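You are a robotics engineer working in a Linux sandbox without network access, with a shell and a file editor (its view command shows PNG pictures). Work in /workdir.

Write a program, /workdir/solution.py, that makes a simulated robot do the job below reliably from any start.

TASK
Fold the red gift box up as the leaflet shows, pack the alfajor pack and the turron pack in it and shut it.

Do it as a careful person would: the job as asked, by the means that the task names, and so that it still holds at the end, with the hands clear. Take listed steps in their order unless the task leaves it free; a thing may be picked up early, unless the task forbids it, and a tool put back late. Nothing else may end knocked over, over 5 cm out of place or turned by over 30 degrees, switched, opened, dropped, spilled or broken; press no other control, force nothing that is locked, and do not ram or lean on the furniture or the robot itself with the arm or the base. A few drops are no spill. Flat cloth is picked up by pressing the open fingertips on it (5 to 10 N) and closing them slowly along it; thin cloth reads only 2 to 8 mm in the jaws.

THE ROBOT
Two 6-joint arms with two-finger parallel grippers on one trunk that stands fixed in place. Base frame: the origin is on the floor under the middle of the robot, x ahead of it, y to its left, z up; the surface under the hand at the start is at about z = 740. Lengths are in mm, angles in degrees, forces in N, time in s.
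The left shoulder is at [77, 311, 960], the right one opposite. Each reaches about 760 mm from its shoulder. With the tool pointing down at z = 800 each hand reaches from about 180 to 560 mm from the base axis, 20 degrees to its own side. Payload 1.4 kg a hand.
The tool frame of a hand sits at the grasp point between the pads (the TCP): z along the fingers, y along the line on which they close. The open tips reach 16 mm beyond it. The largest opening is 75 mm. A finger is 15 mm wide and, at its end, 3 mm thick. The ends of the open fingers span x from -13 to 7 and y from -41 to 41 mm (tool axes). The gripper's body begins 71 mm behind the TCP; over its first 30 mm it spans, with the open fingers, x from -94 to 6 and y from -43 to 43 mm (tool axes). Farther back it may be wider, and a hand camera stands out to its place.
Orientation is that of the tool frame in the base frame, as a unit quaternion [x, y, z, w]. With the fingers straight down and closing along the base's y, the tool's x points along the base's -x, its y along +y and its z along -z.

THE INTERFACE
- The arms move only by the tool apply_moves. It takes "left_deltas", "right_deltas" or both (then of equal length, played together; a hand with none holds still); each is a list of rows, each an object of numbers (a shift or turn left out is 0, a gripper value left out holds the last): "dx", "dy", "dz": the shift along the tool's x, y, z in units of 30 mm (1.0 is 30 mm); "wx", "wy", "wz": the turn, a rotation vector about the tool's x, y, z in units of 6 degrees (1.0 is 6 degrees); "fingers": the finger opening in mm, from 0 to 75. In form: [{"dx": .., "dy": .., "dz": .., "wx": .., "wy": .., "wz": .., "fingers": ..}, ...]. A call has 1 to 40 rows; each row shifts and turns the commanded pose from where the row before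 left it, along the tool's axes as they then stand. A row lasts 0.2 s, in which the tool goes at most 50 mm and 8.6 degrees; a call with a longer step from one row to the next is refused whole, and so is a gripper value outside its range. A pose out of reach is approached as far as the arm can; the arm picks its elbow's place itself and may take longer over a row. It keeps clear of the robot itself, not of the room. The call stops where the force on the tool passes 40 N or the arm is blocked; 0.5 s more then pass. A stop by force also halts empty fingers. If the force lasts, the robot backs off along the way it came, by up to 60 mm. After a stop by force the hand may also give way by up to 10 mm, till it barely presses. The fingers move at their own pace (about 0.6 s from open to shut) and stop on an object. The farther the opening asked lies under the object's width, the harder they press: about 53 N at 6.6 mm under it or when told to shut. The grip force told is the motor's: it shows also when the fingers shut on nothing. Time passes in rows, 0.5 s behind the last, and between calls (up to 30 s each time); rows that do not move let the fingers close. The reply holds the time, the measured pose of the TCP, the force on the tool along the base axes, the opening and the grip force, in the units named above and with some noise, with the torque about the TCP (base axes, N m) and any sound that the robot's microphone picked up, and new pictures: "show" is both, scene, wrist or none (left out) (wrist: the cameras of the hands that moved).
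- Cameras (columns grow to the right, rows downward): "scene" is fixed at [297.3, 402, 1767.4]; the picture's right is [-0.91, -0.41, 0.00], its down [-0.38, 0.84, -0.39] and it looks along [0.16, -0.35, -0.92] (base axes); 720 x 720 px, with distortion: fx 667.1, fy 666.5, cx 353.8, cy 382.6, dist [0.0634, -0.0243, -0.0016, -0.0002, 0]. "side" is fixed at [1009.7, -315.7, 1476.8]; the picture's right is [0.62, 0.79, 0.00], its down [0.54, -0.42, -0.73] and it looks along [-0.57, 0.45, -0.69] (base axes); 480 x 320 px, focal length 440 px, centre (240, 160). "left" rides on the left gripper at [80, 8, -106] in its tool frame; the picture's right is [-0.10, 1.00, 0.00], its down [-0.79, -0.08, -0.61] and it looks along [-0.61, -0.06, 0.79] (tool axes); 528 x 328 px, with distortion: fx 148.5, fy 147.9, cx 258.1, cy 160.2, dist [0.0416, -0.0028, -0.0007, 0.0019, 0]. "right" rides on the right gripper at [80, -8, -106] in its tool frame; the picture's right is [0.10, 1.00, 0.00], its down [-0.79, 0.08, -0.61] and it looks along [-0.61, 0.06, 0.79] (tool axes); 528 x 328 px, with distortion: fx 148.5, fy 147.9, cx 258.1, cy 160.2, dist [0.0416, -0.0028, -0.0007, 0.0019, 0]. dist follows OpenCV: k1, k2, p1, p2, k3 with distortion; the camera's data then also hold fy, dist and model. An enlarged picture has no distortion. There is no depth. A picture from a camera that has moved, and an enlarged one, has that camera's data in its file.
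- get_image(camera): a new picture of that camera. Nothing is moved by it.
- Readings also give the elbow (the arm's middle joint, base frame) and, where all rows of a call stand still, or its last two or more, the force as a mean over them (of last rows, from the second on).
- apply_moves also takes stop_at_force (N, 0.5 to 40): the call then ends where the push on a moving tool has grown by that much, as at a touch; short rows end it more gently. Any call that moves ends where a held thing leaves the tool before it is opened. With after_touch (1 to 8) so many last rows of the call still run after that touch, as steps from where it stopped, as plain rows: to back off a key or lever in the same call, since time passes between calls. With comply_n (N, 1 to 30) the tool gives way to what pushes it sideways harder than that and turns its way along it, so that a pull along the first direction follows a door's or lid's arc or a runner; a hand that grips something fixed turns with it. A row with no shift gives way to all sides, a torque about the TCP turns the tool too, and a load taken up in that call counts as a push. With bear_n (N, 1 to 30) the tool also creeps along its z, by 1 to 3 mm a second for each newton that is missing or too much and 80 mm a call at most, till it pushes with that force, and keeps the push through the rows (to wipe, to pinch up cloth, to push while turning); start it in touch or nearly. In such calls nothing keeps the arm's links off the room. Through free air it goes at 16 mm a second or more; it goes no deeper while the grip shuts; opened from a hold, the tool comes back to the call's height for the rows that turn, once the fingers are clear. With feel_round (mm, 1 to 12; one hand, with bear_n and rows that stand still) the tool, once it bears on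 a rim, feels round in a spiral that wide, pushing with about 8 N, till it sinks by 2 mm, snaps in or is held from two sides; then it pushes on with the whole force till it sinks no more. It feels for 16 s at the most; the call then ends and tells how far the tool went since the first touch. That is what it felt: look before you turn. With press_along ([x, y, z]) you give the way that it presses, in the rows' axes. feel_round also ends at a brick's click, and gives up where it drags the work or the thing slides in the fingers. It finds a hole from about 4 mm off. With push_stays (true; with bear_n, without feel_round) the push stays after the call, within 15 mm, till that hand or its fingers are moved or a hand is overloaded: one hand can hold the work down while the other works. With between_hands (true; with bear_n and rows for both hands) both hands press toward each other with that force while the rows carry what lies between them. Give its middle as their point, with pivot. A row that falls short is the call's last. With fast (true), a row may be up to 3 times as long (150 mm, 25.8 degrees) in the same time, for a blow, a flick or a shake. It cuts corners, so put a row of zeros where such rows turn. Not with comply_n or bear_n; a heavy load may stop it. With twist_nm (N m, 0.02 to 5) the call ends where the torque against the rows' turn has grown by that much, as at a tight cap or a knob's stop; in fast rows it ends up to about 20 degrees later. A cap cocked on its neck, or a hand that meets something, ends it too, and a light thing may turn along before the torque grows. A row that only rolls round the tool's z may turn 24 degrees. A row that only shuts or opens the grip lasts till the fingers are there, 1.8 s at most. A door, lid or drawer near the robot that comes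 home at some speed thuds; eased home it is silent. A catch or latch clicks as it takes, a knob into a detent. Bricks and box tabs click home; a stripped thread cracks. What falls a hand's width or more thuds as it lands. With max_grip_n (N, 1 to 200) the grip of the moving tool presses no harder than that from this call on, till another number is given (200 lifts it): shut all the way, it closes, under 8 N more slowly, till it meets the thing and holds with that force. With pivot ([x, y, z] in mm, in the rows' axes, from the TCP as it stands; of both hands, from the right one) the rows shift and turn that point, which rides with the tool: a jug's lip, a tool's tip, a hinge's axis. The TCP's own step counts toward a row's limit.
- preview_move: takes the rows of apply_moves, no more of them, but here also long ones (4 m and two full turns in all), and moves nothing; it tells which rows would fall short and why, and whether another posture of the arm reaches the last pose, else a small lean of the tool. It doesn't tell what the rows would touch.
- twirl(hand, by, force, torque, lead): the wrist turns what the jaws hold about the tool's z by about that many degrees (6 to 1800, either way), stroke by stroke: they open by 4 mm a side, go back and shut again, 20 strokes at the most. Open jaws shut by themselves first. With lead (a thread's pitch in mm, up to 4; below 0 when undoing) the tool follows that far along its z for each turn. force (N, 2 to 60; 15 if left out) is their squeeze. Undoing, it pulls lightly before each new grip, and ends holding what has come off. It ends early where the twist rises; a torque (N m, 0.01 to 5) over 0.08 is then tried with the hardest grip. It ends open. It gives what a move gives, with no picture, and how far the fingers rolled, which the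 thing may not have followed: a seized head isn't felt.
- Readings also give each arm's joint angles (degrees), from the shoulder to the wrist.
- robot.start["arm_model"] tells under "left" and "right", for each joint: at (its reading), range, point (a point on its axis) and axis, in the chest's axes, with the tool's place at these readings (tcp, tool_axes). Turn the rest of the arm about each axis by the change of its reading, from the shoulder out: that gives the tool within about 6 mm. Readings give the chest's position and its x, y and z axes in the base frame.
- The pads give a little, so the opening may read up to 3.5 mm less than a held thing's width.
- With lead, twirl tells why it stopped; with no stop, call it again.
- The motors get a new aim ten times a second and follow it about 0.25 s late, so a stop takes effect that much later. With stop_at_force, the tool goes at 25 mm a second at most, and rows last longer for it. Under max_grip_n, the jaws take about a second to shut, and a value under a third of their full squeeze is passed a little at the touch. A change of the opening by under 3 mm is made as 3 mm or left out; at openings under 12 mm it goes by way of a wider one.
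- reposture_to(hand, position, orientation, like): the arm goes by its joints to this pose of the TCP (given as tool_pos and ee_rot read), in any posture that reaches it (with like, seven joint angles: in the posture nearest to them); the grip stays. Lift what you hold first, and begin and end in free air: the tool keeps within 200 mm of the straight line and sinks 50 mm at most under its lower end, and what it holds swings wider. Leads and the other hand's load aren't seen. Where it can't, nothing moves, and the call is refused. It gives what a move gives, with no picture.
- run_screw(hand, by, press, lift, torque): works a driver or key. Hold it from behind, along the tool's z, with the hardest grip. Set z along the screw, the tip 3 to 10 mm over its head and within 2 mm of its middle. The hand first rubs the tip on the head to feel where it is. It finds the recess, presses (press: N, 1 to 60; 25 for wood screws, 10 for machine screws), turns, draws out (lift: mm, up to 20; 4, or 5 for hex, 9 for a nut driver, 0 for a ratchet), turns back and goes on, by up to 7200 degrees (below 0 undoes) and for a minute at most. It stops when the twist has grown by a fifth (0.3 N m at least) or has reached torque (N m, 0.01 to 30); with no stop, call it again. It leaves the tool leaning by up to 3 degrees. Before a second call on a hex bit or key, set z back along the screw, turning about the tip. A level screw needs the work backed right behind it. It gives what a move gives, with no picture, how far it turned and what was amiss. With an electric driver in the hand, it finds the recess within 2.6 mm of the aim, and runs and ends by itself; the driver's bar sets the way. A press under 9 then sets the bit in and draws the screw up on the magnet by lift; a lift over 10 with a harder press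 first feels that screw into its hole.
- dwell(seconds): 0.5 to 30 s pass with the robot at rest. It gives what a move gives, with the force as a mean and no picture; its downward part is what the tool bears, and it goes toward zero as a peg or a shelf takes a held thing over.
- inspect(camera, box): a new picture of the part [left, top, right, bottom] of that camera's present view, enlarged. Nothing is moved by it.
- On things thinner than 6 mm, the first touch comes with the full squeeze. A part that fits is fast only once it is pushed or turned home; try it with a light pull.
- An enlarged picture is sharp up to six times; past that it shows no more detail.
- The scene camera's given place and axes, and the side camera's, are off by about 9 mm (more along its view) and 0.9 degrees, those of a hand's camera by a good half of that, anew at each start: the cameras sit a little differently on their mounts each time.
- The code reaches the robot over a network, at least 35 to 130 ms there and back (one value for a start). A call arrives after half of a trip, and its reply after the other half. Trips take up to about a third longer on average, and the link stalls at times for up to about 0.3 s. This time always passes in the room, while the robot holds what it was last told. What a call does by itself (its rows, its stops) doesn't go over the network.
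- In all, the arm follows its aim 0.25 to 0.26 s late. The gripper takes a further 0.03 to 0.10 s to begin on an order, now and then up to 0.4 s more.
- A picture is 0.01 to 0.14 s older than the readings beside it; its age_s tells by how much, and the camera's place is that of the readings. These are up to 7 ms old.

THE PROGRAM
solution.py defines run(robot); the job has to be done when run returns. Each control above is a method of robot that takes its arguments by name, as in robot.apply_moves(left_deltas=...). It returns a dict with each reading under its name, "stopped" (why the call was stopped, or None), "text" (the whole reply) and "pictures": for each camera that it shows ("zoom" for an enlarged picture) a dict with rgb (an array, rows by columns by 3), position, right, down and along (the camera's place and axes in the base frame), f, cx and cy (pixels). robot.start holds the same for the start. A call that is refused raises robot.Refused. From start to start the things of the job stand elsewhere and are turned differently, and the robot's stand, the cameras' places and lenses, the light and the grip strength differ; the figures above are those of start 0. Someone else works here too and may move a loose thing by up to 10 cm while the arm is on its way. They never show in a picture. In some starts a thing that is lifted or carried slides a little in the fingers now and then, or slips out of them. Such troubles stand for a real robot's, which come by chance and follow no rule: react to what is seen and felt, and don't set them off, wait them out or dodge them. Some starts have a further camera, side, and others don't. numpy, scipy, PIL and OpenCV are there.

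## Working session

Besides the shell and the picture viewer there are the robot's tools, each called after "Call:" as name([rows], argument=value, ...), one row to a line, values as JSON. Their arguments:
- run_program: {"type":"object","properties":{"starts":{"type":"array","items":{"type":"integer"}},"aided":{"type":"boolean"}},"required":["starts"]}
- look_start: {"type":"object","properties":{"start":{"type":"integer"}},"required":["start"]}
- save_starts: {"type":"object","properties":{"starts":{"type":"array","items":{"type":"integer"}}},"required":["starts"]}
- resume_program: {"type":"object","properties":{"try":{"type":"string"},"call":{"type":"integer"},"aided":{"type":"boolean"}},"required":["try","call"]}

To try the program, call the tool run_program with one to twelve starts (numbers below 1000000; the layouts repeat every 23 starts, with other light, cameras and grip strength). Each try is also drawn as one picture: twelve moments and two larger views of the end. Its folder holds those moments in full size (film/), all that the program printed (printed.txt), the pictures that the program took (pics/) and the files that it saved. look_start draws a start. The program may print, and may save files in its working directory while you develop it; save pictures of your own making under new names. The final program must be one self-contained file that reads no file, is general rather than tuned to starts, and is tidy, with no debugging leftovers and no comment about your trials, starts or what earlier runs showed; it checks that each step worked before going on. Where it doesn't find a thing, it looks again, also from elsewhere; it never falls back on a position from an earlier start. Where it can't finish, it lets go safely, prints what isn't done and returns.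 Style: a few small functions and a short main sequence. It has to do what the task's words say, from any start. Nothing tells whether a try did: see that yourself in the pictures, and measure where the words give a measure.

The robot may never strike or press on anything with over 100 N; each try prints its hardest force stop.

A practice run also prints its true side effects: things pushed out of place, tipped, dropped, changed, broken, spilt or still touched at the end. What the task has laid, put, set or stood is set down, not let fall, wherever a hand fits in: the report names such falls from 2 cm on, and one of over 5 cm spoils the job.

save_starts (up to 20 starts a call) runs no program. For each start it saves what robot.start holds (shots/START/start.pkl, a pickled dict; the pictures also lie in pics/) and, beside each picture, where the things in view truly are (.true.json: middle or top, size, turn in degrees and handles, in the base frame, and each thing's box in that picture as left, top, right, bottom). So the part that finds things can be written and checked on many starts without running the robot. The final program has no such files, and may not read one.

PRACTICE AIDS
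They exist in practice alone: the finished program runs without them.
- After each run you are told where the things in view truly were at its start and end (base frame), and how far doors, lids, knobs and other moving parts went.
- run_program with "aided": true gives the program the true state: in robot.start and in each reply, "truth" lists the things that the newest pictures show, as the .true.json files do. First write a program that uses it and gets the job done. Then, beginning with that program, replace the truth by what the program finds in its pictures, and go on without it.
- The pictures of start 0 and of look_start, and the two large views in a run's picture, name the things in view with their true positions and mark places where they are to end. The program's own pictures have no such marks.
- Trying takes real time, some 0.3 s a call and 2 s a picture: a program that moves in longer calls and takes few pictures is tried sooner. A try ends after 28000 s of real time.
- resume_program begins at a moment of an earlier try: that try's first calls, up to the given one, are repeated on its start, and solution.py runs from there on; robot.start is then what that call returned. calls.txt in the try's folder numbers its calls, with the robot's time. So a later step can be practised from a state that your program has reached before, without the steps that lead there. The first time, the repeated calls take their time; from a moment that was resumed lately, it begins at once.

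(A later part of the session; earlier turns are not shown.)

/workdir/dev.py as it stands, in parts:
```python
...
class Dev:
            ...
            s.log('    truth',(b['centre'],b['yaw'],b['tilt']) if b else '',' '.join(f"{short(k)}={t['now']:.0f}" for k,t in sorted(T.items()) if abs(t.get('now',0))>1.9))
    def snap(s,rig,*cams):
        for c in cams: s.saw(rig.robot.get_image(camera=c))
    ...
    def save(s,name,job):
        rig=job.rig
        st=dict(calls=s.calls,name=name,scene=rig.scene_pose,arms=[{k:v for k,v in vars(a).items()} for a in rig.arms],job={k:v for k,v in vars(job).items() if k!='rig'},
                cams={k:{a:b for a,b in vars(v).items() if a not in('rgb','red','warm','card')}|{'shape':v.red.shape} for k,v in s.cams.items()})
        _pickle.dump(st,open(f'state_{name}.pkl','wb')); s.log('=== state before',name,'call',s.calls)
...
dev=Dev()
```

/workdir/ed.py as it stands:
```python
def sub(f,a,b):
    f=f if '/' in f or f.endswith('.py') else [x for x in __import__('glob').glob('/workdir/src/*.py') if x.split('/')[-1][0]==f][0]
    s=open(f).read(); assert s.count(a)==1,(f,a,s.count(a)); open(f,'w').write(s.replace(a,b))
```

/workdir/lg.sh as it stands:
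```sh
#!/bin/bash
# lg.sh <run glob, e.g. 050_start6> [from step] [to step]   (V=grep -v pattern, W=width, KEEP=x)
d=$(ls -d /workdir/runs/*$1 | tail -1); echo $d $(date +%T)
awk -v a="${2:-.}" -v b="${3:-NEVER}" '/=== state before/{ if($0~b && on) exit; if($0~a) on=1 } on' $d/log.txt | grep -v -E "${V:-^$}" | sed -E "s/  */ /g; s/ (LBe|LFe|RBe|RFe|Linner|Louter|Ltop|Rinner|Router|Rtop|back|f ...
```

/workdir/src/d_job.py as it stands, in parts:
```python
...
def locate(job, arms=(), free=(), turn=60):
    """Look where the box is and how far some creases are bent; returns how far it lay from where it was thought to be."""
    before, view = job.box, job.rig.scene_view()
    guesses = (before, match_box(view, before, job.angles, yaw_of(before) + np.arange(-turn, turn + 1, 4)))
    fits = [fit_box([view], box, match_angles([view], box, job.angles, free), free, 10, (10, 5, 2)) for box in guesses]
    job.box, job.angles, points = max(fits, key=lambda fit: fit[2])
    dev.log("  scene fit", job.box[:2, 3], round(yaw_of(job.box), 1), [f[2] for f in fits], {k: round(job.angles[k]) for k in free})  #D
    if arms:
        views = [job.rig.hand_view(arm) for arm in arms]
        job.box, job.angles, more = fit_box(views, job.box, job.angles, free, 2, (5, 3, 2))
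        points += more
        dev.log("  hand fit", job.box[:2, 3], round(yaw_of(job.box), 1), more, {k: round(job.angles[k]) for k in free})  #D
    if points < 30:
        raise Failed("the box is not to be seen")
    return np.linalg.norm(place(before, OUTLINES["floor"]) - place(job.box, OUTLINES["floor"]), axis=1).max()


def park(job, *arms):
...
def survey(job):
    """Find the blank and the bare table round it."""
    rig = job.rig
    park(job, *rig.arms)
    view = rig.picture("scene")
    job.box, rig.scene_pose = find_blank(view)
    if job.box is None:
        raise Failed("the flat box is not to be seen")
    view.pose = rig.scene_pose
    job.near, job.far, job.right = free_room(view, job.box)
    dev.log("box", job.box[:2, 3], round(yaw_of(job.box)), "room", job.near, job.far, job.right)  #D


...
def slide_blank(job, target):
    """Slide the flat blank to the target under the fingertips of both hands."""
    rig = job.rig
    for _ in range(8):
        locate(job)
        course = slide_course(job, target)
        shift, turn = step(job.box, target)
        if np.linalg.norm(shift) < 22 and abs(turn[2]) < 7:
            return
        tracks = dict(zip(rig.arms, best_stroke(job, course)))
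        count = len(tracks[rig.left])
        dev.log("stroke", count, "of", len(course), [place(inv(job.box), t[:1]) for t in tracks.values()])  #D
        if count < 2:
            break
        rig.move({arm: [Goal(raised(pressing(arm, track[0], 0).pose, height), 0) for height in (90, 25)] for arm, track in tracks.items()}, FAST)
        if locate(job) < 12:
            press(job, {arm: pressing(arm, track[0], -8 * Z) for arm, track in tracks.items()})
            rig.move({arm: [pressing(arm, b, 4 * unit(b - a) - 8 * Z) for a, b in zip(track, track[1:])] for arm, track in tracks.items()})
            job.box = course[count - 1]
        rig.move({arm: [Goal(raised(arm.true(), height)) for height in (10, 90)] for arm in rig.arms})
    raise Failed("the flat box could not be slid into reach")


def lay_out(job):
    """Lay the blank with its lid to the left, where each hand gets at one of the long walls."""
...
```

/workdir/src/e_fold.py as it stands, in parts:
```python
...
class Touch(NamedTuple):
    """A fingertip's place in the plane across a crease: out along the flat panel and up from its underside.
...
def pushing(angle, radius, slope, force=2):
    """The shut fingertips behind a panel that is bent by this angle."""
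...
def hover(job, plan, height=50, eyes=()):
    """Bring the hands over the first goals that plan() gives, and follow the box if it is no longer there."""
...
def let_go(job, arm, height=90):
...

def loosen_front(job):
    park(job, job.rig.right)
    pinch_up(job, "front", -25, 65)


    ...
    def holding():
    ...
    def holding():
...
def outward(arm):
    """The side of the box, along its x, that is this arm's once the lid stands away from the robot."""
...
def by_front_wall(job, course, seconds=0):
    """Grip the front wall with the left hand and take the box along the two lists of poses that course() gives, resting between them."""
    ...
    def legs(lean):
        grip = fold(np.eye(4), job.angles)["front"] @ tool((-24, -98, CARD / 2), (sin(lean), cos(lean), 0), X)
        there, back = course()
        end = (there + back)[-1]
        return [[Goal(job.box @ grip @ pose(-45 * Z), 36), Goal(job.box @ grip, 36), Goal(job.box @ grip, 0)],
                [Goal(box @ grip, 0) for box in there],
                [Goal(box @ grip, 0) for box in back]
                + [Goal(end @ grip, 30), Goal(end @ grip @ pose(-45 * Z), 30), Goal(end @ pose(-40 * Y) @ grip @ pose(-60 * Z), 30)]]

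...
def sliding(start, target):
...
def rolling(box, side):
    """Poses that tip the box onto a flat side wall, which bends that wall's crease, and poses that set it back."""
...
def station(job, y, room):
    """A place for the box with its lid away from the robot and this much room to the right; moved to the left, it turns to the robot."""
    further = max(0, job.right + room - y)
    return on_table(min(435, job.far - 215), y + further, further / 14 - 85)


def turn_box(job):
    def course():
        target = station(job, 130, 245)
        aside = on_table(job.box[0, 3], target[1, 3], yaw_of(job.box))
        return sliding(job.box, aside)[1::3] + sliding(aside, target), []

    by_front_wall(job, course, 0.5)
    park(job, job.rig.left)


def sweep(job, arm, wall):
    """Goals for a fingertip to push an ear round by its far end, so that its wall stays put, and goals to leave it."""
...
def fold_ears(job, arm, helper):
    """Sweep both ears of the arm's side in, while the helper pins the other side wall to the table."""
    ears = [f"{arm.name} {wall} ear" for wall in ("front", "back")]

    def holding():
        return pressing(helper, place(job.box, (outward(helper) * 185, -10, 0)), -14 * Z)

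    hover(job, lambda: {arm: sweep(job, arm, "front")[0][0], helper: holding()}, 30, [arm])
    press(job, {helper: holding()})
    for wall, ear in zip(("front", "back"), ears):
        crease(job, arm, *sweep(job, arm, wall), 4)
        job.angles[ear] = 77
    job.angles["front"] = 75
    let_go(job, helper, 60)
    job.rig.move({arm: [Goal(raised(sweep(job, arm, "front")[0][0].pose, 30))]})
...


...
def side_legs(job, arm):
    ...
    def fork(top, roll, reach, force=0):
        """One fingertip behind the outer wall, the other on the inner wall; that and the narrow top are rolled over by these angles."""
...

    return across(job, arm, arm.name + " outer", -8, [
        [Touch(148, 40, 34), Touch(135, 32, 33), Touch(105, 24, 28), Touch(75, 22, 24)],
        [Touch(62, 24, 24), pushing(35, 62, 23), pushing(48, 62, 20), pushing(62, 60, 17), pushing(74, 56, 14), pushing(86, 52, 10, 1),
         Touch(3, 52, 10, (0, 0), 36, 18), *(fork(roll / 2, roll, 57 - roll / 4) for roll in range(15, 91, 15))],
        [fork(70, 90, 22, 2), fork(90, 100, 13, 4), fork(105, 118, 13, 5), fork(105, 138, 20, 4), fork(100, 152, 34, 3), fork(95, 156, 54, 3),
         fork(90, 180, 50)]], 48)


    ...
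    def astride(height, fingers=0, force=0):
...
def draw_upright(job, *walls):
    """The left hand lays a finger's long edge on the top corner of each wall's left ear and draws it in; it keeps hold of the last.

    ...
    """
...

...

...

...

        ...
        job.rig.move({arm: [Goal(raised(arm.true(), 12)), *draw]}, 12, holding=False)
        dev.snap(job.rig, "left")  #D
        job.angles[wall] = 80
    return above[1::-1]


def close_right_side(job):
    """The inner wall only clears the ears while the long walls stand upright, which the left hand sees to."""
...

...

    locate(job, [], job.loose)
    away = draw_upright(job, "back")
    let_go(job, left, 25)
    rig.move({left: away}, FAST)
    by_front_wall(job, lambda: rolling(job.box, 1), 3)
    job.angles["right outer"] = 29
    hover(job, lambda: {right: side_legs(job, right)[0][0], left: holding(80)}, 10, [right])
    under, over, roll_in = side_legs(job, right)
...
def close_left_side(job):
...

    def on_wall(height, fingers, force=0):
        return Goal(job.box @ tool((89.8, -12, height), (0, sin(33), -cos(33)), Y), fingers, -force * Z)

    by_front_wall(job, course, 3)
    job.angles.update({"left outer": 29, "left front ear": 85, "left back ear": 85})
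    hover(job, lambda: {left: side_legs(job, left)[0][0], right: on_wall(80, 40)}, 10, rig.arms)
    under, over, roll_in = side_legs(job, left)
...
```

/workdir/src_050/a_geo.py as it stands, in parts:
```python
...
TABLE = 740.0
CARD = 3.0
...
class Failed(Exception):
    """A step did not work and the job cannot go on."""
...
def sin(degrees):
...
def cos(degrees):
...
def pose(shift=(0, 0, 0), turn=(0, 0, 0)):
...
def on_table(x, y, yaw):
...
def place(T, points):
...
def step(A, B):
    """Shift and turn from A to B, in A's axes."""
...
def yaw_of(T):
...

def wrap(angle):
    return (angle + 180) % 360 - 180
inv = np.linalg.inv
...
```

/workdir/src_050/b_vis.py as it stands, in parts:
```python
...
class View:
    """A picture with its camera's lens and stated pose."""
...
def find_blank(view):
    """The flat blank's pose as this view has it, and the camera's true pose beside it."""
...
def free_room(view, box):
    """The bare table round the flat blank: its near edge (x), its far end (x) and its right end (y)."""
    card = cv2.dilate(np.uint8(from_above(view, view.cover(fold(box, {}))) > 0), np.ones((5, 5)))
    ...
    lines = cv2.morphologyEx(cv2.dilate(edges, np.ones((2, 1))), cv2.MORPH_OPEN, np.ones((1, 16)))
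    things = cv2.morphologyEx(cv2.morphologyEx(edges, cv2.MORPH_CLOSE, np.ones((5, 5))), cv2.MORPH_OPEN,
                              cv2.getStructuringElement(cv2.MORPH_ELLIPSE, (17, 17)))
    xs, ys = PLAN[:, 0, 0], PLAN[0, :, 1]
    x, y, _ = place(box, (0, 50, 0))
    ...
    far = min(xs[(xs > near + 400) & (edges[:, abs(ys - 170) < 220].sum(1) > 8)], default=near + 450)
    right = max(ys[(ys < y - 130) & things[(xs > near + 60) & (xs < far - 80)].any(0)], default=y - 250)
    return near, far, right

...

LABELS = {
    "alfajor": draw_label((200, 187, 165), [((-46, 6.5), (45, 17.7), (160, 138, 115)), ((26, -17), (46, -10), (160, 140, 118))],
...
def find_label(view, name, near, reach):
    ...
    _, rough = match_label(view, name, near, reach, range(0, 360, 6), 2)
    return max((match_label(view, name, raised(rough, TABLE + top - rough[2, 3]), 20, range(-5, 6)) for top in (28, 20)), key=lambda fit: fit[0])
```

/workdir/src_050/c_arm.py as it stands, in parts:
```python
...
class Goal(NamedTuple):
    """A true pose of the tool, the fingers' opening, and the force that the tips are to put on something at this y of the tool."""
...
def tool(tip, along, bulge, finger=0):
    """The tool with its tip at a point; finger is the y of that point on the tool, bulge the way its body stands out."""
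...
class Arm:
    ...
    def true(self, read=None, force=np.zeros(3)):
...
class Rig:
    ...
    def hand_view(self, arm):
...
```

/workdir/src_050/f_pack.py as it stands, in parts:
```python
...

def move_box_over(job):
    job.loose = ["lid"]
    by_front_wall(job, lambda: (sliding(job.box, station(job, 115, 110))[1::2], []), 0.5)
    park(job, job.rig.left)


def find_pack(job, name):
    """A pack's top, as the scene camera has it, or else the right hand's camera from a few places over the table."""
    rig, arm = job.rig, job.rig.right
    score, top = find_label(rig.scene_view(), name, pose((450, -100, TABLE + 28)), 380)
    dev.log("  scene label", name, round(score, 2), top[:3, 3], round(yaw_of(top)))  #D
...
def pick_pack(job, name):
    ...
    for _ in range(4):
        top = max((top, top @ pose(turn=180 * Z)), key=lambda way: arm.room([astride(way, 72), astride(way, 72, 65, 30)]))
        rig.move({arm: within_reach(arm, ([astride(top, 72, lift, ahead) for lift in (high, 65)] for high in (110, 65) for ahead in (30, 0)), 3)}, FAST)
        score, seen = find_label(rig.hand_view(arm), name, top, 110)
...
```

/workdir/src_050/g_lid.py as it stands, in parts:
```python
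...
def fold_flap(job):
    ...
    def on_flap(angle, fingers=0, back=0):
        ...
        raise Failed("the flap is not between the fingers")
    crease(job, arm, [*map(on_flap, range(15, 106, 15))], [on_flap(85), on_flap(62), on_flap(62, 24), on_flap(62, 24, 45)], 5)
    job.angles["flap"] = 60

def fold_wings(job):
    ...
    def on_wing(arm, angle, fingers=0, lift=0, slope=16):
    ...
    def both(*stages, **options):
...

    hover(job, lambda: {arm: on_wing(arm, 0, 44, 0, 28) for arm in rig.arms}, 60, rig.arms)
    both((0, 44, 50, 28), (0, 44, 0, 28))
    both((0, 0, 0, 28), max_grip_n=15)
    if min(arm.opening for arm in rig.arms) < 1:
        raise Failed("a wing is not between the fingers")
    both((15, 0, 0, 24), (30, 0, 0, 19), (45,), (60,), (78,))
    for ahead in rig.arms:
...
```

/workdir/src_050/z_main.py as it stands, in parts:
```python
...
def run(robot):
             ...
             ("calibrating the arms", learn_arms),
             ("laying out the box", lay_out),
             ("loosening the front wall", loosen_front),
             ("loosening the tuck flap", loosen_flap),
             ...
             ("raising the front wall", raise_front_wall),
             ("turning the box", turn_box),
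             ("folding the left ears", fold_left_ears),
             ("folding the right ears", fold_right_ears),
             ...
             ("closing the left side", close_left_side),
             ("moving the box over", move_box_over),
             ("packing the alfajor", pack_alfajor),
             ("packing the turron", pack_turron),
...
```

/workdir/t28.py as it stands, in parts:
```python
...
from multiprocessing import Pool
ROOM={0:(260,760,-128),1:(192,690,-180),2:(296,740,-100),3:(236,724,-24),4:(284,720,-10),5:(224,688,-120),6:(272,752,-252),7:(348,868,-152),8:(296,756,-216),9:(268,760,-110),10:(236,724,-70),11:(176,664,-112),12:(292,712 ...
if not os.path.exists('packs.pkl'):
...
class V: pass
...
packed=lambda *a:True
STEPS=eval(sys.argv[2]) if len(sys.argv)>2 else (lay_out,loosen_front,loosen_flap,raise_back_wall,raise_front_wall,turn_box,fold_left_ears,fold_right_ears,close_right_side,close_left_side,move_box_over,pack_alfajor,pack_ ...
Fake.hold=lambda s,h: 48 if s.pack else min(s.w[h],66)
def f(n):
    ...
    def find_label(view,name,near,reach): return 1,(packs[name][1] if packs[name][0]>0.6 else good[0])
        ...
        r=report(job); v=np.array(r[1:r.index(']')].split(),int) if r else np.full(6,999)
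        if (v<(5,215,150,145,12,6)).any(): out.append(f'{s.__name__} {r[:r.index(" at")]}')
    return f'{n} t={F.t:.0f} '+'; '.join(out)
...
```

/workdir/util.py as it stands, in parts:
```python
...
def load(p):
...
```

View /workdir/v/a.png

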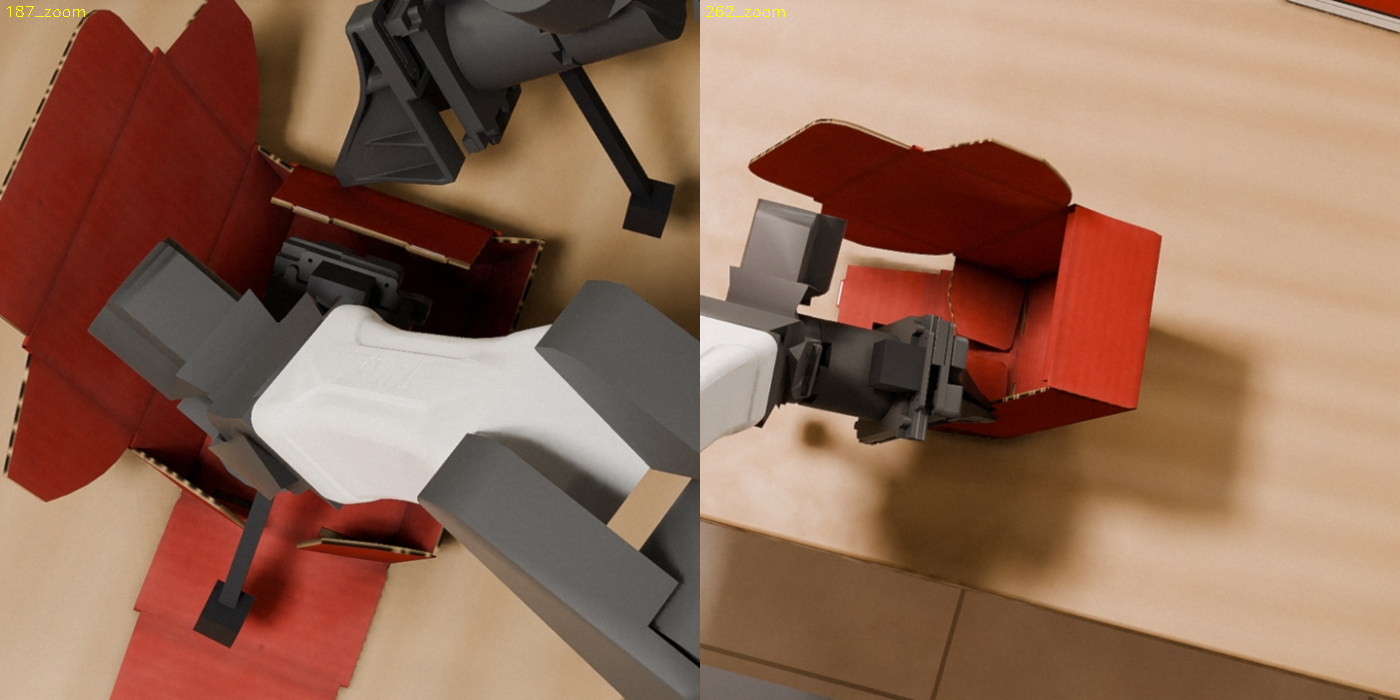

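```bash
cd /workdir && grep -H " box .*room" runs/050_start*/log.txt | cut -c10-; W=200 ./lg.sh 050_start0 close_right_side | grep -E "^\[(149|150|151) " ; python3 - <<'E'
import json,glob,numpy as np
for n in range(23):
    f=sorted(glob.glob(f'shots/{n}/pics/*scene.true.json'))
    T={t['name']:t for t in json.load(open(f[0]))} if isinstance(json.load(open(f[0])),list) else json.load(open(f[0]))
    if n==0: print([ (k,v) for k,v in T.items() if 'box' not in k][:6] if isinstance(T,dict) else T)
    out=[]
    for k,t in T.items():
        if isinstance(t,dict) and 'gift' not in k and 'size' in t:
            a=np.radians(t.get('yaw',0)); sx,sy=t['size'][:2]; c=t['centre']
            out.append(f"{k[:7]} {c[0]:.0f},{c[1]:.0f} ymax {c[1]+abs(np.sin(a))*sx/2+abs(np.cos(a))*sy/2:.0f}")
    print(n,'; '.join(out))
E
```

```text
start0/log.txt:[2 2s] box [504.  80.] 8 room 260.0 760.0 -124.0
start15/log.txt:[2 1s] box [420. 200.] -56 room 244.0 696.0 -28.0
start22/log.txt:[2 2s] box [376. 108.] -52 room 160.0 620.0 -148.0
start3/log.txt:[2 2s] box [476. 176.] -32 room 236.0 724.0 -28.0
start6/log.txt:[2 1s] box [436.  96.] -124 room 272.0 752.0 -252.0
start7/log.txt:[2 1s] box [520.  92.] -4 room 348.0 868.0 -152.0
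[149 258s] L tip [375.6 58. 862.1] off [-1.1 4.7 1.1] F [-1.2 3.1 0.1] w 2.5
[150 258s] truth ([420.0, 78.0, 815.0], -87.0, 48) back=71 front=78 LBe=75 LFe=77 RBe=73 RFe=74 Router=44 Rtop=3
[('time_s', 0.0), ('things', [{'name': 'red gift box', 'centre': [480.0, 84.0, 741.0], 'size': [186.0, 118.0, 3.0], 'yaw': 8.0, 'tilt': 0, 'foot_top_z': [740.0, 743.0], 'box': [252, 364, 386, 462]}, {'name': 'alfajor pack', 'centre': [490.0, -194.0, 758.0], 'size': [105.0, 48.0, 20.0], 'yaw': 90.0, 'tilt': 0, 'foot_top_z': [748.0, 768.0], 'box': [358, 237, 407, 300]}, {'name': 'red gift box inside', 'top': [479.0, 88.0, 743.0], 'size': [142.0, 91.0], 'yaw': 8.0}, {'name': 'turron pack', 'centre': [400.0, -194.0, 758.0], 'size': [105.0, 48.0, 20.0], 'yaw': 90.0, 'tilt': 0, 'foot_top_z': [748.0, 768.0], 'box': [406, 256, 455, 319]}, {'name': 'sweets board', 'centre': [445.0, -194.0, 744.0], 'size': [140.0, 190.0, 8.0], 'yaw': 90.0, 'tilt': 0, 'foot_top_z': [740.0, 748.0], 'box': [342, 233, 469, 333]}, {'name': 'red gift box tuck flap', 'centre': [443.0, 349.0, 741.0], 'handles': [[440.0, 370.0, 741.0]], 'moves': 'turns', 'axis': [0.99, 0.14, 0.0], 'pivot': [447.0, 321.0, 741.0], 'now': -0.0, 'shut_open': [90.0, 0.0], 'box': [213, 544, 323, 611]}, {'name': 'red gift box left front ear', 'centre': [377.0, -21.0, 741.0], 'handles': [[356.0, -20.0, 741.0]], 'moves': 'turns', 'axis': [-0.14, 0.99, 0.0], 'pivot': [404.0, -19.0, 741.0], 'now': -0.0, 'shut_open': [90.0, 0.0], 'box': [384, 360, 423, 400]}, {'name': 'red gift box front wall', 'centre': [493.0, -6.0, 741.0], 'moves': 'turns', 'axis': [-0.99, -0.14, 0.0], 'pivot': [488.0, 26.0, 741.0], 'now': 0.0, 'shut_open': [90.0, 0.0], 'box': [278, 331, 394, 393]}, {'name': 'red gift box left lid wing', 'centre': [350.0, 250.0, 741.0], 'handles':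 [[325.0, 259.0, 741.0]], 'moves': 'turns', 'axis': [-0.14, 0.99, 0.0], 'pivot': [374.0, 251.0, 741.0], 'now': 0.0, 'shut_open': [90.0, 0.0], 'box': [327, 502, 374, 570]}, {'name': 'red gift box lid', 'centre': [455.0, 264.0, 741.0], 'moves': 'turns', 'axis': [0.99, 0.14, 0.0], 'pivot': [463.0, 207.0, 741.0], 'now': -0.0, 'shut_open': [90.0, 0.0], 'box': [219, 471, 348, 575]}, {'name': 'red gift box left inner wall', 'centre': [285.0, 57.0, 741.0], 'handles': [[261.0, 54.0, 741.0]], 'moves': 'turns', 'axis': [-0.14, 0.99, 0.0], 'pivot': [316.0, 62.0, 741.0], 'now': 0.0, 'shut_open': [90.0, 0.0], 'box': [411, 407, 465, 482]}, {'name': 'red gift box left wall top', 'centre': [320.0, 62.0, 741.0], 'moves': 'turns', 'axis': [-0.14, 0.99, 0.0], 'pivot': [323.0, 63.0, 741.0], 'now': 0.0, 'shut_open': [90.0, 0.0], 'box': [407, 406, 428, 473]}, {'name': 'red gift box left outer wall', 'centre': [355.0, 67.0, 741.0], 'moves': 'turns', 'axis': [-0.14, 0.99, 0.0], 'pivot': [388.0, 72.0, 741.0], 'now': -0.0, 'shut_open': [90.0, 0.0], 'box': [366, 394, 425, 474]}, {'name': 'red gift box right lid wing', 'centre': [560.0, 279.0, 741.0], 'handles': [[582.0, 294.0, 741.0]], 'moves': 'turns', 'axis': [0.14, -0.99, 0.0], 'pivot': [537.0, 274.0, 741.0], 'now': 0.0, 'shut_open': [90.0, 0.0], 'box': [190, 471, 245, 538]}, {'name': 'red gift box right front ear', 'centre': [608.0, 11.0, 741.0], 'handles': [[627.0, 18.0, 741.0]], 'moves': 'turns', 'axis': [0.14, -0.99, 0.0], 'pivot': [582.0, 5.0, 741.0], 'now': -0.0, 'shut_open': [90.0, 0.0], 'box': [248, 329, 290, 363]}, {'name': 'red gift box left back ear', 'centre': [353.0, 158.0, 741.0], 'handles': [[333.0, 151.0, 741.0]], 'moves': 'turns', 'axis': [-0.14, 0.99, 0.0], 'pivot': [378.0, 163.0, 741.0], 'now': 0.0, 'shut_open': [90.0, 0.0], 'box':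 [353, 463, 397, 504]}])]
0 
1 
2 
3 
4 
5 
6 
7 
8 
9 
10 
11 
12 
13 
14 
15 
16 
17 
18 
19 
20 
21 
22 
```

```bash
cd /workdir && V="hand fit|scene fit" W=170 ./lg.sh 050_start6 move_box_over | sed '/FAILED/q' | sed -E 's/^\[([0-9]+) [0-9]+s\] /\1 /; s/ (L|R)(inner|top)=[0-9]+//g'; grep -h -E "label" runs/050_start22/log.txt runs/050_start15/log.txt | cut -c1-150
```

```text
/workdir/runs/050_start6 01:11:55
254 === state before move_box_over call 254
255 L tip [377.3 83.2 828.2] off [1. 2.5 2.7] F [-0.1 0.1 -0.1] w 36.4
256 truth ([449.0, 76.0, 741.0], -84.0, 0)
257 truth ([449.0, 76.0, 741.0], -84.0, 0)
258 L tip [383. 80. 782.9] off [-0.7 1.8 2.4] F [0. -0.1 0.4] w 2.4
259 L tip [374.4 132.7 783.2] off [0.9 -1. 2.7] F [1.6 -1.6 2.1] w 2.4
260 truth ([441.0, 130.0, 742.0], -83.0, 0)
262 L tip [334.2 130. 842.5] off [1.6 -0.1 2. ] F [1.3 -0.2 0. ] w 30.3
263 L tip [229.7 481.7 966.6] off [-0.3 1.7 1.6] F [0.2 0.3 -0.9] w 30.3
263 === state before pack_alfajor call 263
264 L tip [229.3 482.6 967.3] off [-0.7 2.6 2.3] F [0.1 0.2 -0.7] w 30.3
264 R tip [229.5 -480.9 965.4] off [-0.5 -0.9 0.4] F [0. -0.1 0. ] w 35.7
265 truth ([440.0, 130.0, 741.0], -83.0, 0)
265 scene label alfajor 0.77 [519.5 -328. 760. ] 91
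266 R tip [524.4 -355.2 816.5] off [4.4 0.7 4. ] F [0.3 0.2 0.8] w 71.7
267 truth ([440.0, 130.0, 741.0], -83.0, 0)
267 close label alfajor 0.7 [520.3 -330.9 768. ] 90
268 R tip [520.3 -328.9 756.9] off [0. 0.1 1.4] F [-0.3 -0.3 0.6] w 71.7
269 R tip [520.3 -328.9 756.7] off [0. 0.1 1.2] F [-0.2 -0.3 0.8] w 47.9
270 R tip [519.7 -328.5 791.3] off [-0.6 0.5 -4.2] F [-1. 0.6 -1. ] w 47.9
271 truth ([440.0, 130.0, 741.0], -83.0, 0)
272 R tip [396.1 140.9 832.6] off [-4.6 -1.2 -2.9] F [-1.1 -1.4 -1.6] w 47.9
273 truth ([440.0, 130.0, 741.0], -83.0, 0)
274 truth ([440.0, 130.0, 741.0], -83.0, 0)
275 R tip [443.3 144. 751.6] off [-2.6 -0.9 2.1] F [-0.8 -0.1 4.1] w 47.9
276 R tip [399.2 -59.9 848.6] off [0.2 0.6 -1.9] F [0.3 -0.5 0. ] w 54.7
277 R tip [231.8 -477.1 961.9] off [1.8 2.9 -3.1] F [1. 0.7 -0.6] w 54.7
278 truth ([443.0, 131.0, 741.0], -83.0, 0)
279 truth ([443.0, 131.0, 741.0], -83.0, 0)
279 packed 171 [9.5 12.2 15.2]
279 === state before pack_turron call 279
280 L tip [228.7 481.1 968.2] off [-1.3 1.1 3.2] F [0.6 0.1 1. ] w 30.3
280 R tip [230.1 -478.5 961.8] off [0.1 1.5 -3.2] F [-0.7 0.1 -0.1] w 54.7
281 truth ([443.0, 131.0, 741.0], -83.0, 0)
281 scene label turron 0.8 [427.5 -330. 760. ] 91
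282 R tip [429.2 -357. 811.9] off [1.2 1. -0.6] F [-0.1 0.8 0.5] w 71.7
283 truth ([443.0, 131.0, 741.0], -83.0, 0)
283 close label turron 0.79 [429.9 -331.9 768. ] 92
284 R tip [429.3 -328.1 755.9] off [-0.6 1.8 0.4] F [0.1 1.1 0.4] w 71.7
285 R tip [429.1 -328.9 755.6] off [-0.7 1. 0.1] F [0.6 -0.2 1. ] w 47.9
286 R tip [429.1 -329.2 792.4] off [-0.7 0.7 -3.1] F [-0.1 -0.4 -1.5] w 47.9
287 truth ([443.0, 131.0, 741.0], -83.0, 0)
288 R tip [404.2 79.3 831.5] off [-3.8 -1.5 -4. ] F [-1.2 -2.1 -1.6] w 47.9
289 truth ([443.0, 131.0, 741.0], -83.0, 0)
290 truth ([443.0, 131.0, 741.0], -83.0, 0)
291 R tip [450.4 84.6 751.6] off [-3.7 0.2 2.1] F [-1.9 -0.6 5.8] w 47.9
292 R tip [401.8 -57.8 848.4] off [-1.2 1.6 -2.1] F [2.1 0.7 0.1] w 54.7
293 R tip [234.5 -478.5 965.2] off [4.5 1.5 0.2] F [-0.3 0.8 -1.1] w 54.7
294 truth ([447.0, 131.0, 741.0], -83.0, 0)
295 truth ([447.0, 131.0, 741.0], -83.0, 0)
295 packed 171 [9.2 15.7 30. ]
295 === state before fold_flap call 295
296 L tip [229.7 481.2 968.1] off [-0.3 1.2 3.1] F [-0.1 1.3 0.4] w 30.3
297 R tip [506.7 72.3 1004.6] off [-1. 0.7 -1.9] F [0. 0. -0.2] w 50.0
298 truth ([447.0, 131.0, 741.0], -83.0, 0)
299 truth ([447.0, 131.0, 741.0], -83.0, 0)
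300 R tip [505.6 72. 950.6] off [-2.4 0.6 -0.8] F [-0.3 -0.7 -0.1] w 2.0
301 R tip [473.6 70.1 912.3] off [-4.8 1.3 -2. ] F [-0.6 -0.9 1.4] w 2.0
302 truth ([452.0, 132.0, 741.0], -82.0, 0) lid=5 flap=98
304 R tip [483. 24.3 933.7] off [-2.1 -0. -2.3] F [0.7 0.5 -1.2] w 24.1
304 === state before fold_wings call 304
305 L tip [491.7 231.1 936.5] off [-1.2 -0.6 4. ] F [-0.9 -1.4 -0.3] w 44.5
305 R tip [511.6 8.5 931.7] off [-0.5 2. -0.8] F [2.1 0.9 0.1] w 44.2
306 truth ([461.0, 130.0, 741.0], -78.0, 0) flap=57
307 truth ([461.0, 130.0, 741.0], -78.0, 0) flap=57
308 truth ([461.0, 130.0, 741.0], -78.0, 0) flap=57
308 FAILED fold_wings the right hand cannot reach [536. -2. 991.]
[276 453s]   scene label alfajor 0.75 [ 343.4 -298.2  760. ] -21
[278 456s]   close label alfajor 0.5 [ 347.  -319.4  760. ] 158
[286 464s]   scene label alfajor 0.75 [ 343.4 -298.2  760. ] -21
[288 468s]   close label alfajor 0.49 [ 348.  -319.8  760. ] 158
[296 476s]   scene label alfajor 0.75 [ 343.4 -298.2  760. ] -21
[298 479s]   close label alfajor 0.5 [ 348.  -319.8  760. ] 158
[246 411s]   scene label alfajor 0.76 [360.2 -85.5 760. ] -146
[248 414s]   close label alfajor 0.42 [ 410.  -116.4  760. ] -149
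[256 423s]   scene label alfajor 0.76 [360.2 -85.5 760. ] -146
[258 427s]   close label alfajor 0.42 [ 407.5 -118.1  760. ] -149
[266 436s]   scene label alfajor 0.77 [360.2 -85.5 760. ] -146
[268 439s]   close label alfajor 0.41 [ 410.4 -116.   760. ] -149
```

```bash
cd /workdir && a=$(ls runs/050_start22/pics/*right.png | tail -1); b=$(ls runs/050_start15/pics/*right.png | tail -1); python3 montage.py v/a.png 2 700 $a $b
```

```text
(no output)
```

View /workdir/v/a.png

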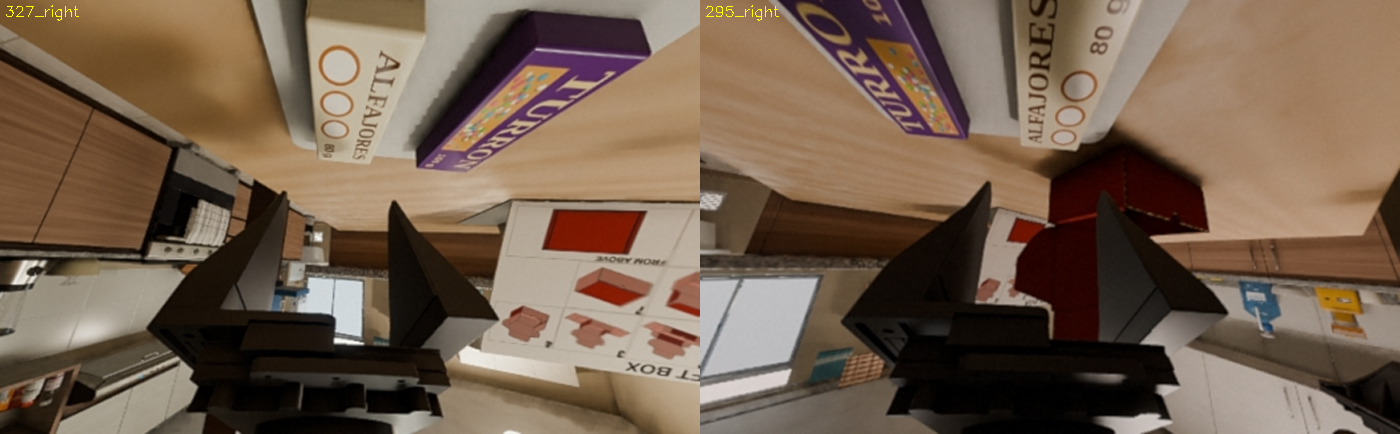

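```bash
cd /workdir && export OMP_NUM_THREADS=1 && cat load.py; cat runs/050_start7/pics/182_right.json | cut -c1-600; sed -n '178,184p' runs/050_start7/calls.txt | cut -c1-250; python3 -c "
import pickle
s=pickle.load(open('runs/050_start7/state_close_right_side.pkl','rb')); print(s['job'], s['arms'][1]['errors'].round(1), s['arms'][0]['errors'].round(1))"
```

```text
import glob,pickle,json,time
_src=''.join(open(f).read() for f in sorted(glob.glob('/workdir/src/*.py')))
class _Dev:
    def log(s,*a): print(*a)
    def __getattr__(s,n): return lambda *a,**k: None
dev=_Dev()
exec(_src)
np.set_printoptions(precision=1,suppress=True,linewidth=220)
from montage import montage
def loadpic(p):
    c=json.load(open(p+'.json')); c['rgb']=cv2.imread(p+'.png')[:,:,::-1].copy(); return c
{"position": [316.0, -180.7, 827.3], "right": [-0.1809, 0.5986, 0.7803], "down": [0.5358, -0.6053, 0.5886], "along": [0.8247, 0.5246, -0.2112], "f": 148.5, "cx": 258.1, "cy": 160.2, "fy": 147.9, "dist": [0.0416, -0.0028, -0.0007, 0.0019, 0], "model": "radial", "age_s": 0.033}
178 309.3 s apply_moves
179 310.3 s apply_moves
180 311.3 s apply_moves
181 312.3 s apply_moves
182 313.3 s apply_moves
183 314.3 s apply_moves
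184 315.2 s apply_moves
{'box': array([[ 8.40321624e-02,  9.96463043e-01,  0.00000000e+00,
         4.42539489e+02],
       [-9.96463043e-01,  8.40321624e-02,  0.00000000e+00,
         1.30065688e+02],
       [ 0.00000000e+00,  0.00000000e+00,  1.00000000e+00,
         7.40000000e+02],
       [ 0.00000000e+00,  0.00000000e+00,  0.00000000e+00,
         1.00000000e+00]]), 'angles': {'front': 75, 'flap': np.float64(-2.078751773989162), 'back': np.float64(64.8369648652535), 'lid': np.float64(1.3763836088200327), 'left front ear': 77, 'left back ear': 77, 'right front ear': 77, 'right back ear': 77}, 'loose': ['back'], 'near': np.float64(348.0), 'far': np.float64(868.0), 'right': np.float64(-152.0)} [ -1.3   1.1  -1.3   2.1  -2.9   0.9  18.   -6.1  -7.9  -0.6  -0.9  -0.6
   3.4   3.5 -10.5  -0.4   0.7   0.4] [ 0.   0.3  0.7 -3.7  2.1  3.9 12.2 -6.8  1.   0.1 -0.4  0.   3.6  0.4
  2.7 -0.1 -0.2  0. ]
```

```bash
cd /workdir && python3 - <<'E'
from ed import sub
# side wall: higher path, push down
sub('e','''        [Touch(148, 40, 34), Touch(135, 32, 33), Touch(105, 24, 28), Touch(75, 22, 24)],
        [Touch(62, 24, 24), pushing(35, 62, 23), pushing(48, 62, 20), pushing(62, 60, 17), pushing(74, 56, 14), pushing(86, 52, 10, 1),
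         Touch(3, 52, 10, (0, 0), 36, 18), *(fork(roll / 2, roll, 57 - roll / 4) for roll in range(15, 91, 15))],
        [fork(70, 90, 22, 2), fork(90, 100, 13, 4),''','''        [Touch(148, 40, 35), Touch(135, 33, 35), Touch(102, 34, 33)],
        [Touch(80, 41, 28), Touch(62, 45, 25), pushing(48, 64, 22), pushing(62, 60, 18), pushing(74, 56, 14), pushing(86, 52, 10, 1),
         Touch(3, 52, 10, (0, 0), 36, 18), *(fork(roll / 2, roll, 57 - roll / 4, 4 * sin(roll) ** 2) for roll in range(15, 91, 15))],
        [fork(70, 90, 22, 4), fork(90, 100, 13, 4),''')
sub('e','tool((-24, -98, CARD / 2)','tool((-24, -90, CARD / 2)')
sub('e','[[Goal(job.box @ grip @ pose(-45 * Z), 36), Goal(job.box @ grip, 36), Goal(job.box @ grip, 0)],','[[Goal(job.box @ grip @ pose(-55 * Z), 54), Goal(job.box @ grip, 54), Goal(job.box @ grip, 0)],')
sub('e','[Goal(end @ grip, 30), Goal(end @ grip @ pose(-45 * Z), 30), Goal(end @ pose(-40 * Y) @ grip @ pose(-60 * Z), 30)]]','[Goal(end @ grip, 30), Goal(end @ grip @ pose(-52 * Z), 30), Goal(end @ pose(-40 * Y) @ grip @ pose(-68 * Z), 30)]]')
sub('e','    further = max(0, job.right + room - y)\n','    further = np.clip(job.right + room - y, 0, 125)\n')
sub('e','''def turn_box(job):
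    def course():
        target = station(job, 130, 245)
        aside = on_table(job.box[0, 3], target[1, 3], yaw_of(job.box))
        return sliding(job.box, aside)[1::3] + sliding(aside, target), []

    by_front_wall(job, course, 0.5)
    park(job, job.rig.left)
''','''def bring_to(job, target, slack=20):
    """Slide the standing box to the target, unless it is there."""
    def course():
        aside = on_table(job.box[0, 3], target[1, 3], yaw_of(job.box))
        return sliding(job.box, aside)[1::3] + sliding(aside, target)[1::2], []

    locate(job, [], job.loose)
    if not is_near(job.box, target, slack):
        park(job, *job.rig.arms)
        by_front_wall(job, course, 0.5)
        park(job, job.rig.left)
''')
sub('a','''def wrap(angle):''','''def is_near(A, B, slack):
    """Whether two poses are within so many millimetres, and a quarter as many degrees, of each other."""
    return (np.linalg.norm(step(A, B), axis=1) < (slack, slack / 4)).all()


def wrap(angle):''')
sub('d','''        shift, turn = step(job.box, target)
        if np.linalg.norm(shift) < 22 and abs(turn[2]) < 7:
            return
''','''        if is_near(job.box, target, 26):
            return
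''')
sub('e','''    hover(job, lambda: {arm: sweep(job, arm, "front")[0][0], helper: holding()}, 30, [arm])''','''    bring_to(job, station(job, 130, 245), 30)
    hover(job, lambda: {arm: sweep(job, arm, "front")[0][0], helper: holding()}, 30, [arm])''')
sub('e','''        dev.snap(job.rig, "left")  #D
        job.angles[wall] = 80
''','''        dev.snap(job.rig, "left")  #D
        if arm.force[2] < 4:
            raise Failed(f"the finger missed the {wall} wall's ear")
        job.angles[wall] = 80
''')
sub('e','''def close_right_side(job):''','''def loosen_side(job, arm, target):
    """Take the box to the target and tip it onto the arm's side wall, till that stands off the table."""
    def course():
        over, back = rolling(target, outward(arm))
        return sliding(job.box, target)[1::2] + over, back

    wall = arm.name + " outer"
    for _ in range(3):
        by_front_wall(job, course, 3)
        job.angles[wall] = 29
        locate(job, [], job.loose + [wall])
        if job.angles[wall] > 22:
            return
    raise Failed(f"the {arm.name} side wall does not stand off the table")


def close_right_side(job):''')
sub('e','''    locate(job, [], job.loose)
    away = draw_upright(job, "back")''','''    bring_to(job, station(job, 130, 245), 30)
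    away = draw_upright(job, "back")''')
sub('e','''    by_front_wall(job, lambda: rolling(job.box, 1), 3)
    job.angles["right outer"] = 29
''','''    loosen_side(job, right, station(job, 130, 245))
''')
sub('e','''    def course():
        target = station(job, 60, 120)
        over, back = rolling(target, -1)
        return sliding(job.box, target)[1::2] + over, back

    def on_wall''','''    def on_wall''')
sub('e','''    by_front_wall(job, course, 3)
    job.angles.update({"left outer": 29, "left front ear": 85, "left back ear": 85})
''','''    job.angles.update({"left front ear": 85, "left back ear": 85})
    loosen_side(job, left, station(job, 60, 120))
''')
sub('e','''    park(job, *rig.arms)''','''    park(job, *rig.arms)
    job.loose = ["lid"]''')
sub('e','''def loosen_front(job):
    park(job, job.rig.right)''','''def loosen_front(job):
    lay_out(job)
    park(job, job.rig.right)''')
# packing
sub('f','''def move_box_over(job):
    job.loose = ["lid"]
    by_front_wall(job, lambda: (sliding(job.box, station(job, 115, 110))[1::2], []), 0.5)
    park(job, job.rig.left)


''','')
sub('f','''    park(job, *rig.arms)
    top = pick_pack(job, name)''','''    bring_to(job, station(job, 115, 110))
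    top = pick_pack(job, name)''')
sub('f','for high in (110, 65) for ahead in (30, 0)), 3)','for ahead in (-10, 5, 20) for high in (110, 65)), 3)')
sub('f','astride(way, 72, 65, 30)]','astride(way, 72, 65, 5)]')
sub('b','key=lambda fit: fit[0])','key=lambda fit: fit[0] + fit[1][2, 3] / 250)')
# lid
sub('g','''    park(job, job.rig.left)
    hover(job, lambda: {arm: on_flap(0, 50)}, 55, [arm])''','''    bring_to(job, station(job, 115, 110))
    hover(job, lambda: {arm: on_flap(0, 50)}, 55, [arm])''')
sub('g','''on_flap(62, 24), on_flap(62, 24, 45)], 5)
''','''on_flap(62, 24), on_flap(62, 24, 50)], 5)
    let_go(job, arm, 35)
''')
sub('g','''    hover(job, lambda: {arm: on_wing(arm, 0, 44, 0, 28) for arm in rig.arms}, 60, rig.arms)
    both((0, 44, 50, 28), (0, 44, 0, 28))
    both((0, 0, 0, 28), max_grip_n=15)''','''    bring_to(job, station(job, 115, 110), 16)
    hover(job, lambda: {arm: on_wing(arm, 0, 44, 0, 38) for arm in rig.arms}, 60, rig.arms)
    both((0, 44, 50, 38), (0, 44, 0, 38))
    both((0, 0, 0, 38), max_grip_n=15)''')
sub('g','both((15, 0, 0, 24), (30, 0, 0, 19), (45,), (60,), (78,))','both((15, 0, 0, 31), (30, 0, 0, 24), (45, 0, 0, 19), (60,), (78,))')
s=open('src/z_main.py').read()
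for l in ('             ("laying out the box", lay_out),\n','             ("turning the box", turn_box),\n','             ("moving the box over", move_box_over),\n'): s=s.replace(l,'')
open('src/z_main.py','w').write(s)
# room: packs
sub('b','''    things = cv2.morphologyEx(cv2.morphologyEx(edges, cv2.MORPH_CLOSE, np.ones((5, 5))), cv2.MORPH_OPEN,
                              cv2.getStructuringElement(cv2.MORPH_ELLIPSE, (17, 17)))
''','')
sub('b','''    right = max(ys[(ys < y - 130) & things[(xs > near + 60) & (xs < far - 80)].any(0)], default=y - 250)
    return near, far, right''','''    packs = [top for score, top in (find_label(view, name, MID_TABLE, 380) for name in LABELS) if score > 0.62]
    right = max((place(top, (*corner, 0))[1] for top in packs for corner in product((-70, 70), (-50, 50))), default=y - 250)
    return near, far, right''')
sub('b','''its far end (x) and its right end (y)."""''','''its far end (x), and where the packs and their board begin (y)."""''')
sub('b','''LABELS = {''','''MID_TABLE = pose((450, -100, TABLE + 28))
LABELS = {''')
sub('f','pose((450, -100, TABLE + 28)), 380)','MID_TABLE, 380)')
sub('d','''        views = [job.rig.hand_view(arm) for arm in arms]
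''','''        views = [job.rig.hand_view(arm) for arm in arms]
        dev.keep(job, arms, views)  #D
''')
s=open('dev.py').read()
s=s.replace("    def snap(","""    def keep(s,job,arms,views):
        for a,v in zip(arms,views):
            d={k:x for k,x in vars(v).items() if k not in('rgb','red','warm','card')}
            _pickle.dump(dict(view=d,rgb=v.rgb.astype('uint8'),box=job.box,angles=job.angles,loose=job.loose,tool=a.true(),truth=s.truth,step=s.step),open(f'look_{s.calls:03d}_{a.name}.pkl','wb'))
    def snap(""").replace("        rig=job.rig\n        st=","        rig=job.rig; s.step=name\n        st=")
open('dev.py','w').write(s)
s=open('t28.py').read().replace('lay_out,loosen_front','loosen_front').replace('turn_box,','').replace('move_box_over,','')
open('t28.py','w').write(s)
E
export OMP_NUM_THREADS=1; cat > t32.py <<'E'
exec(open('load.py').read())
for n in range(23):
    st=pickle.load(open(f'shots/{n}/start.pkl','rb')); v=View(st['pictures']['scene']); box,v.pose=find_blank(v)
    T={t['name']:t for t in json.load(open(glob.glob(f'shots/{n}/pics/*scene.true.json')[0]))['things']}
    b=T['red gift box']; M=box@inv(on_table(*b['centre'][:2],b['yaw'])); t=T.get('sweets board')
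    ym=max(place(M@on_table(*t['centre'][:2],t['yaw']),(*c,0))[1] for c in product((-70,70),(-95,95))) if t else np.nan
    t0=time.time(); r=free_room(v,box)
    print(n,np.array(r),'board',round(ym,0),[round(find_label(v,k,MID_TABLE,380)[0],2) for k in LABELS],f'{time.time()-t0:.1f}s', sorted(k for k in T if 'gift' not in k and 'pack' not in k and 'board' not in k))
E
python3 t32.py
```

```text
0 [ 260.   760.  -128.2] board -128.0 [0.79, 0.83] 6.0s []
1 [ 192.   596.  -175.5] board nan [0.72, 0.81] 5.7s []
2 [296.  740.  -66.8] board nan [0.66, 0.83] 4.8s []
3 [236. 724. -19.] board -18.0 [0.53, 0.75] 4.2s []
4 [284.  720.    7.5] board nan [0.57, 0.5] 4.2s []
5 [ 224.   688.  -112.6] board nan [0.73, 0.81] 4.1s []
6 [ 272.   752.  -255.1] board -255.0 [0.76, 0.8] 4.2s []
7 [ 348.   868.  -155.6] board -155.0 [0.78, 0.84] 4.2s []
8 [ 296.   756.  -243.2] board -180.0 [0.48, 0.68] 4.1s []
9 [ 268.   760.  -105.3] board nan [0.76, 0.82] 4.2s []
10 [236.  724.  -54.3] board -54.0 [0.76, 0.86] 4.3s []
11 [ 176.   664.  -107.3] board nan [0.75, 0.8] 4.2s []
12 [ 292.  712. -123.] board -122.0 [0.75, 0.82] 4.2s []
13 [ 168.   652.  -286.5] board -197.0 [0.53, 0.78] 4.1s []
14 [ 240.   672.  -142.3] board nan [0.71, 0.79] 4.3s []
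15 [244.  700.   27.5] board 29.0 [0.76, 0.86] 4.4s []
16 [ 304.   780.  -146.1] board -144.0 [0.76, 0.83] 4.2s []
17 [ 188.   592.  -174.1] board nan [0.67, 0.76] 4.2s []
18 [ 280.   736.  -150.8] board nan [0.77, 0.8] 4.3s []
19 [ 236.   696.  -154.6] board -154.0 [0.76, 0.84] 4.2s []
20 [ 244.   744.  -191.4] board nan [0.7, 0.84] 4.4s []
21 [336.  792.  -62.6] board nan [0.75, 0.81] 4.3s []
22 [ 152.   620.  -141.2] board -141.0 [0.71, 0.83] 4.2s []
```

```bash
cd /workdir && export OMP_NUM_THREADS=1; python3 - <<'E'
from ed import sub
sub('b','''    right = max((place(top, (*corner, 0))[1] for top in packs for corner in product((-70, 70), (-50, 50))), default=y - 250)''','''    margins = np.array([*product((-1, 1), (-1, 1), [0])]) * (70, 50 if len(packs) == 2 else 140, 0)
    right = max((place(top, margins)[:, 1].max() for top in packs), default=y - 250)''')
s=open('t28.py').read().replace('4:(284,720,-10)','4:(284,720,10)').replace('15:(244,700,5)','15:(244,700,29)').replace('2:(296,740,-100)','2:(296,740,-66)').replace('10:(236,724,-70)','10:(236,724,-54)').replace('17:(188,655,-260)','17:(188,655,-174)').replace('13:(168,652,-228)','13:(168,652,-197)').replace('(5,215,150,145,12,6)','(5,215,150,145,12,-9)')
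open('t28.py','w').write(s)
E
time python3 t28.py "range(23)"
```

```text
0 t=78 FAILED raise_back_wall the right hand cannot reach [398.  34. 673.]
1 t=92 FAILED raise_back_wall the right hand cannot reach [402.  35. 673.]
2 t=104 FAILED raise_back_wall the right hand cannot reach [422.  44. 668.]
3 t=82 FAILED raise_back_wall the right hand cannot reach [400.  84. 663.]
4 t=83 FAILED raise_back_wall the right hand cannot reach [409. 116. 654.]
5 t=83 FAILED raise_back_wall the right hand cannot reach [402.  35. 673.]
6 t=93 FAILED raise_back_wall the right hand cannot reach [402.  35. 673.]
7 t=84 FAILED raise_back_wall the right hand cannot reach [464.  32. 661.]
8 t=80 FAILED raise_back_wall the right hand cannot reach [423.  35. 670.]
9 t=82 FAILED raise_back_wall the right hand cannot reach [402.  42. 672.]
10 t=80 FAILED raise_back_wall the right hand cannot reach [401.  55. 669.]
11 t=83 FAILED raise_back_wall the right hand cannot reach [402.  40. 672.]
12 t=82 FAILED raise_back_wall the right hand cannot reach [419.  35. 671.]
13 t=81 FAILED raise_back_wall the right hand cannot reach [402.  35. 673.]
14 t=85 loosen_front [ 12 259 153 209  94 -22]; FAILED raise_back_wall the right hand cannot reach [402.  35. 673.]
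15 t=86 FAILED raise_back_wall the right hand cannot reach [399. 134. 651.]
16 t=85 FAILED raise_back_wall the right hand cannot reach [431.  35. 669.]
17 t=80 FAILED raise_back_wall the right hand cannot reach [402.  35. 673.]
18 t=92 FAILED raise_back_wall the right hand cannot reach [407.  35. 672.]
19 t=83 FAILED raise_back_wall the right hand cannot reach [402.  35. 673.]
20 t=92 FAILED raise_back_wall the right hand cannot reach [402.  35. 673.]
21 t=95 loosen_front [ 12 259 253 252  99 -20]; FAILED raise_back_wall the right hand cannot reach [462.  46. 661.]
22 t=81 FAILED raise_back_wall the right hand cannot reach [373.  35. 677.]
real	0m12.255s
user	0m22.677s
sys	0m0.111s
```

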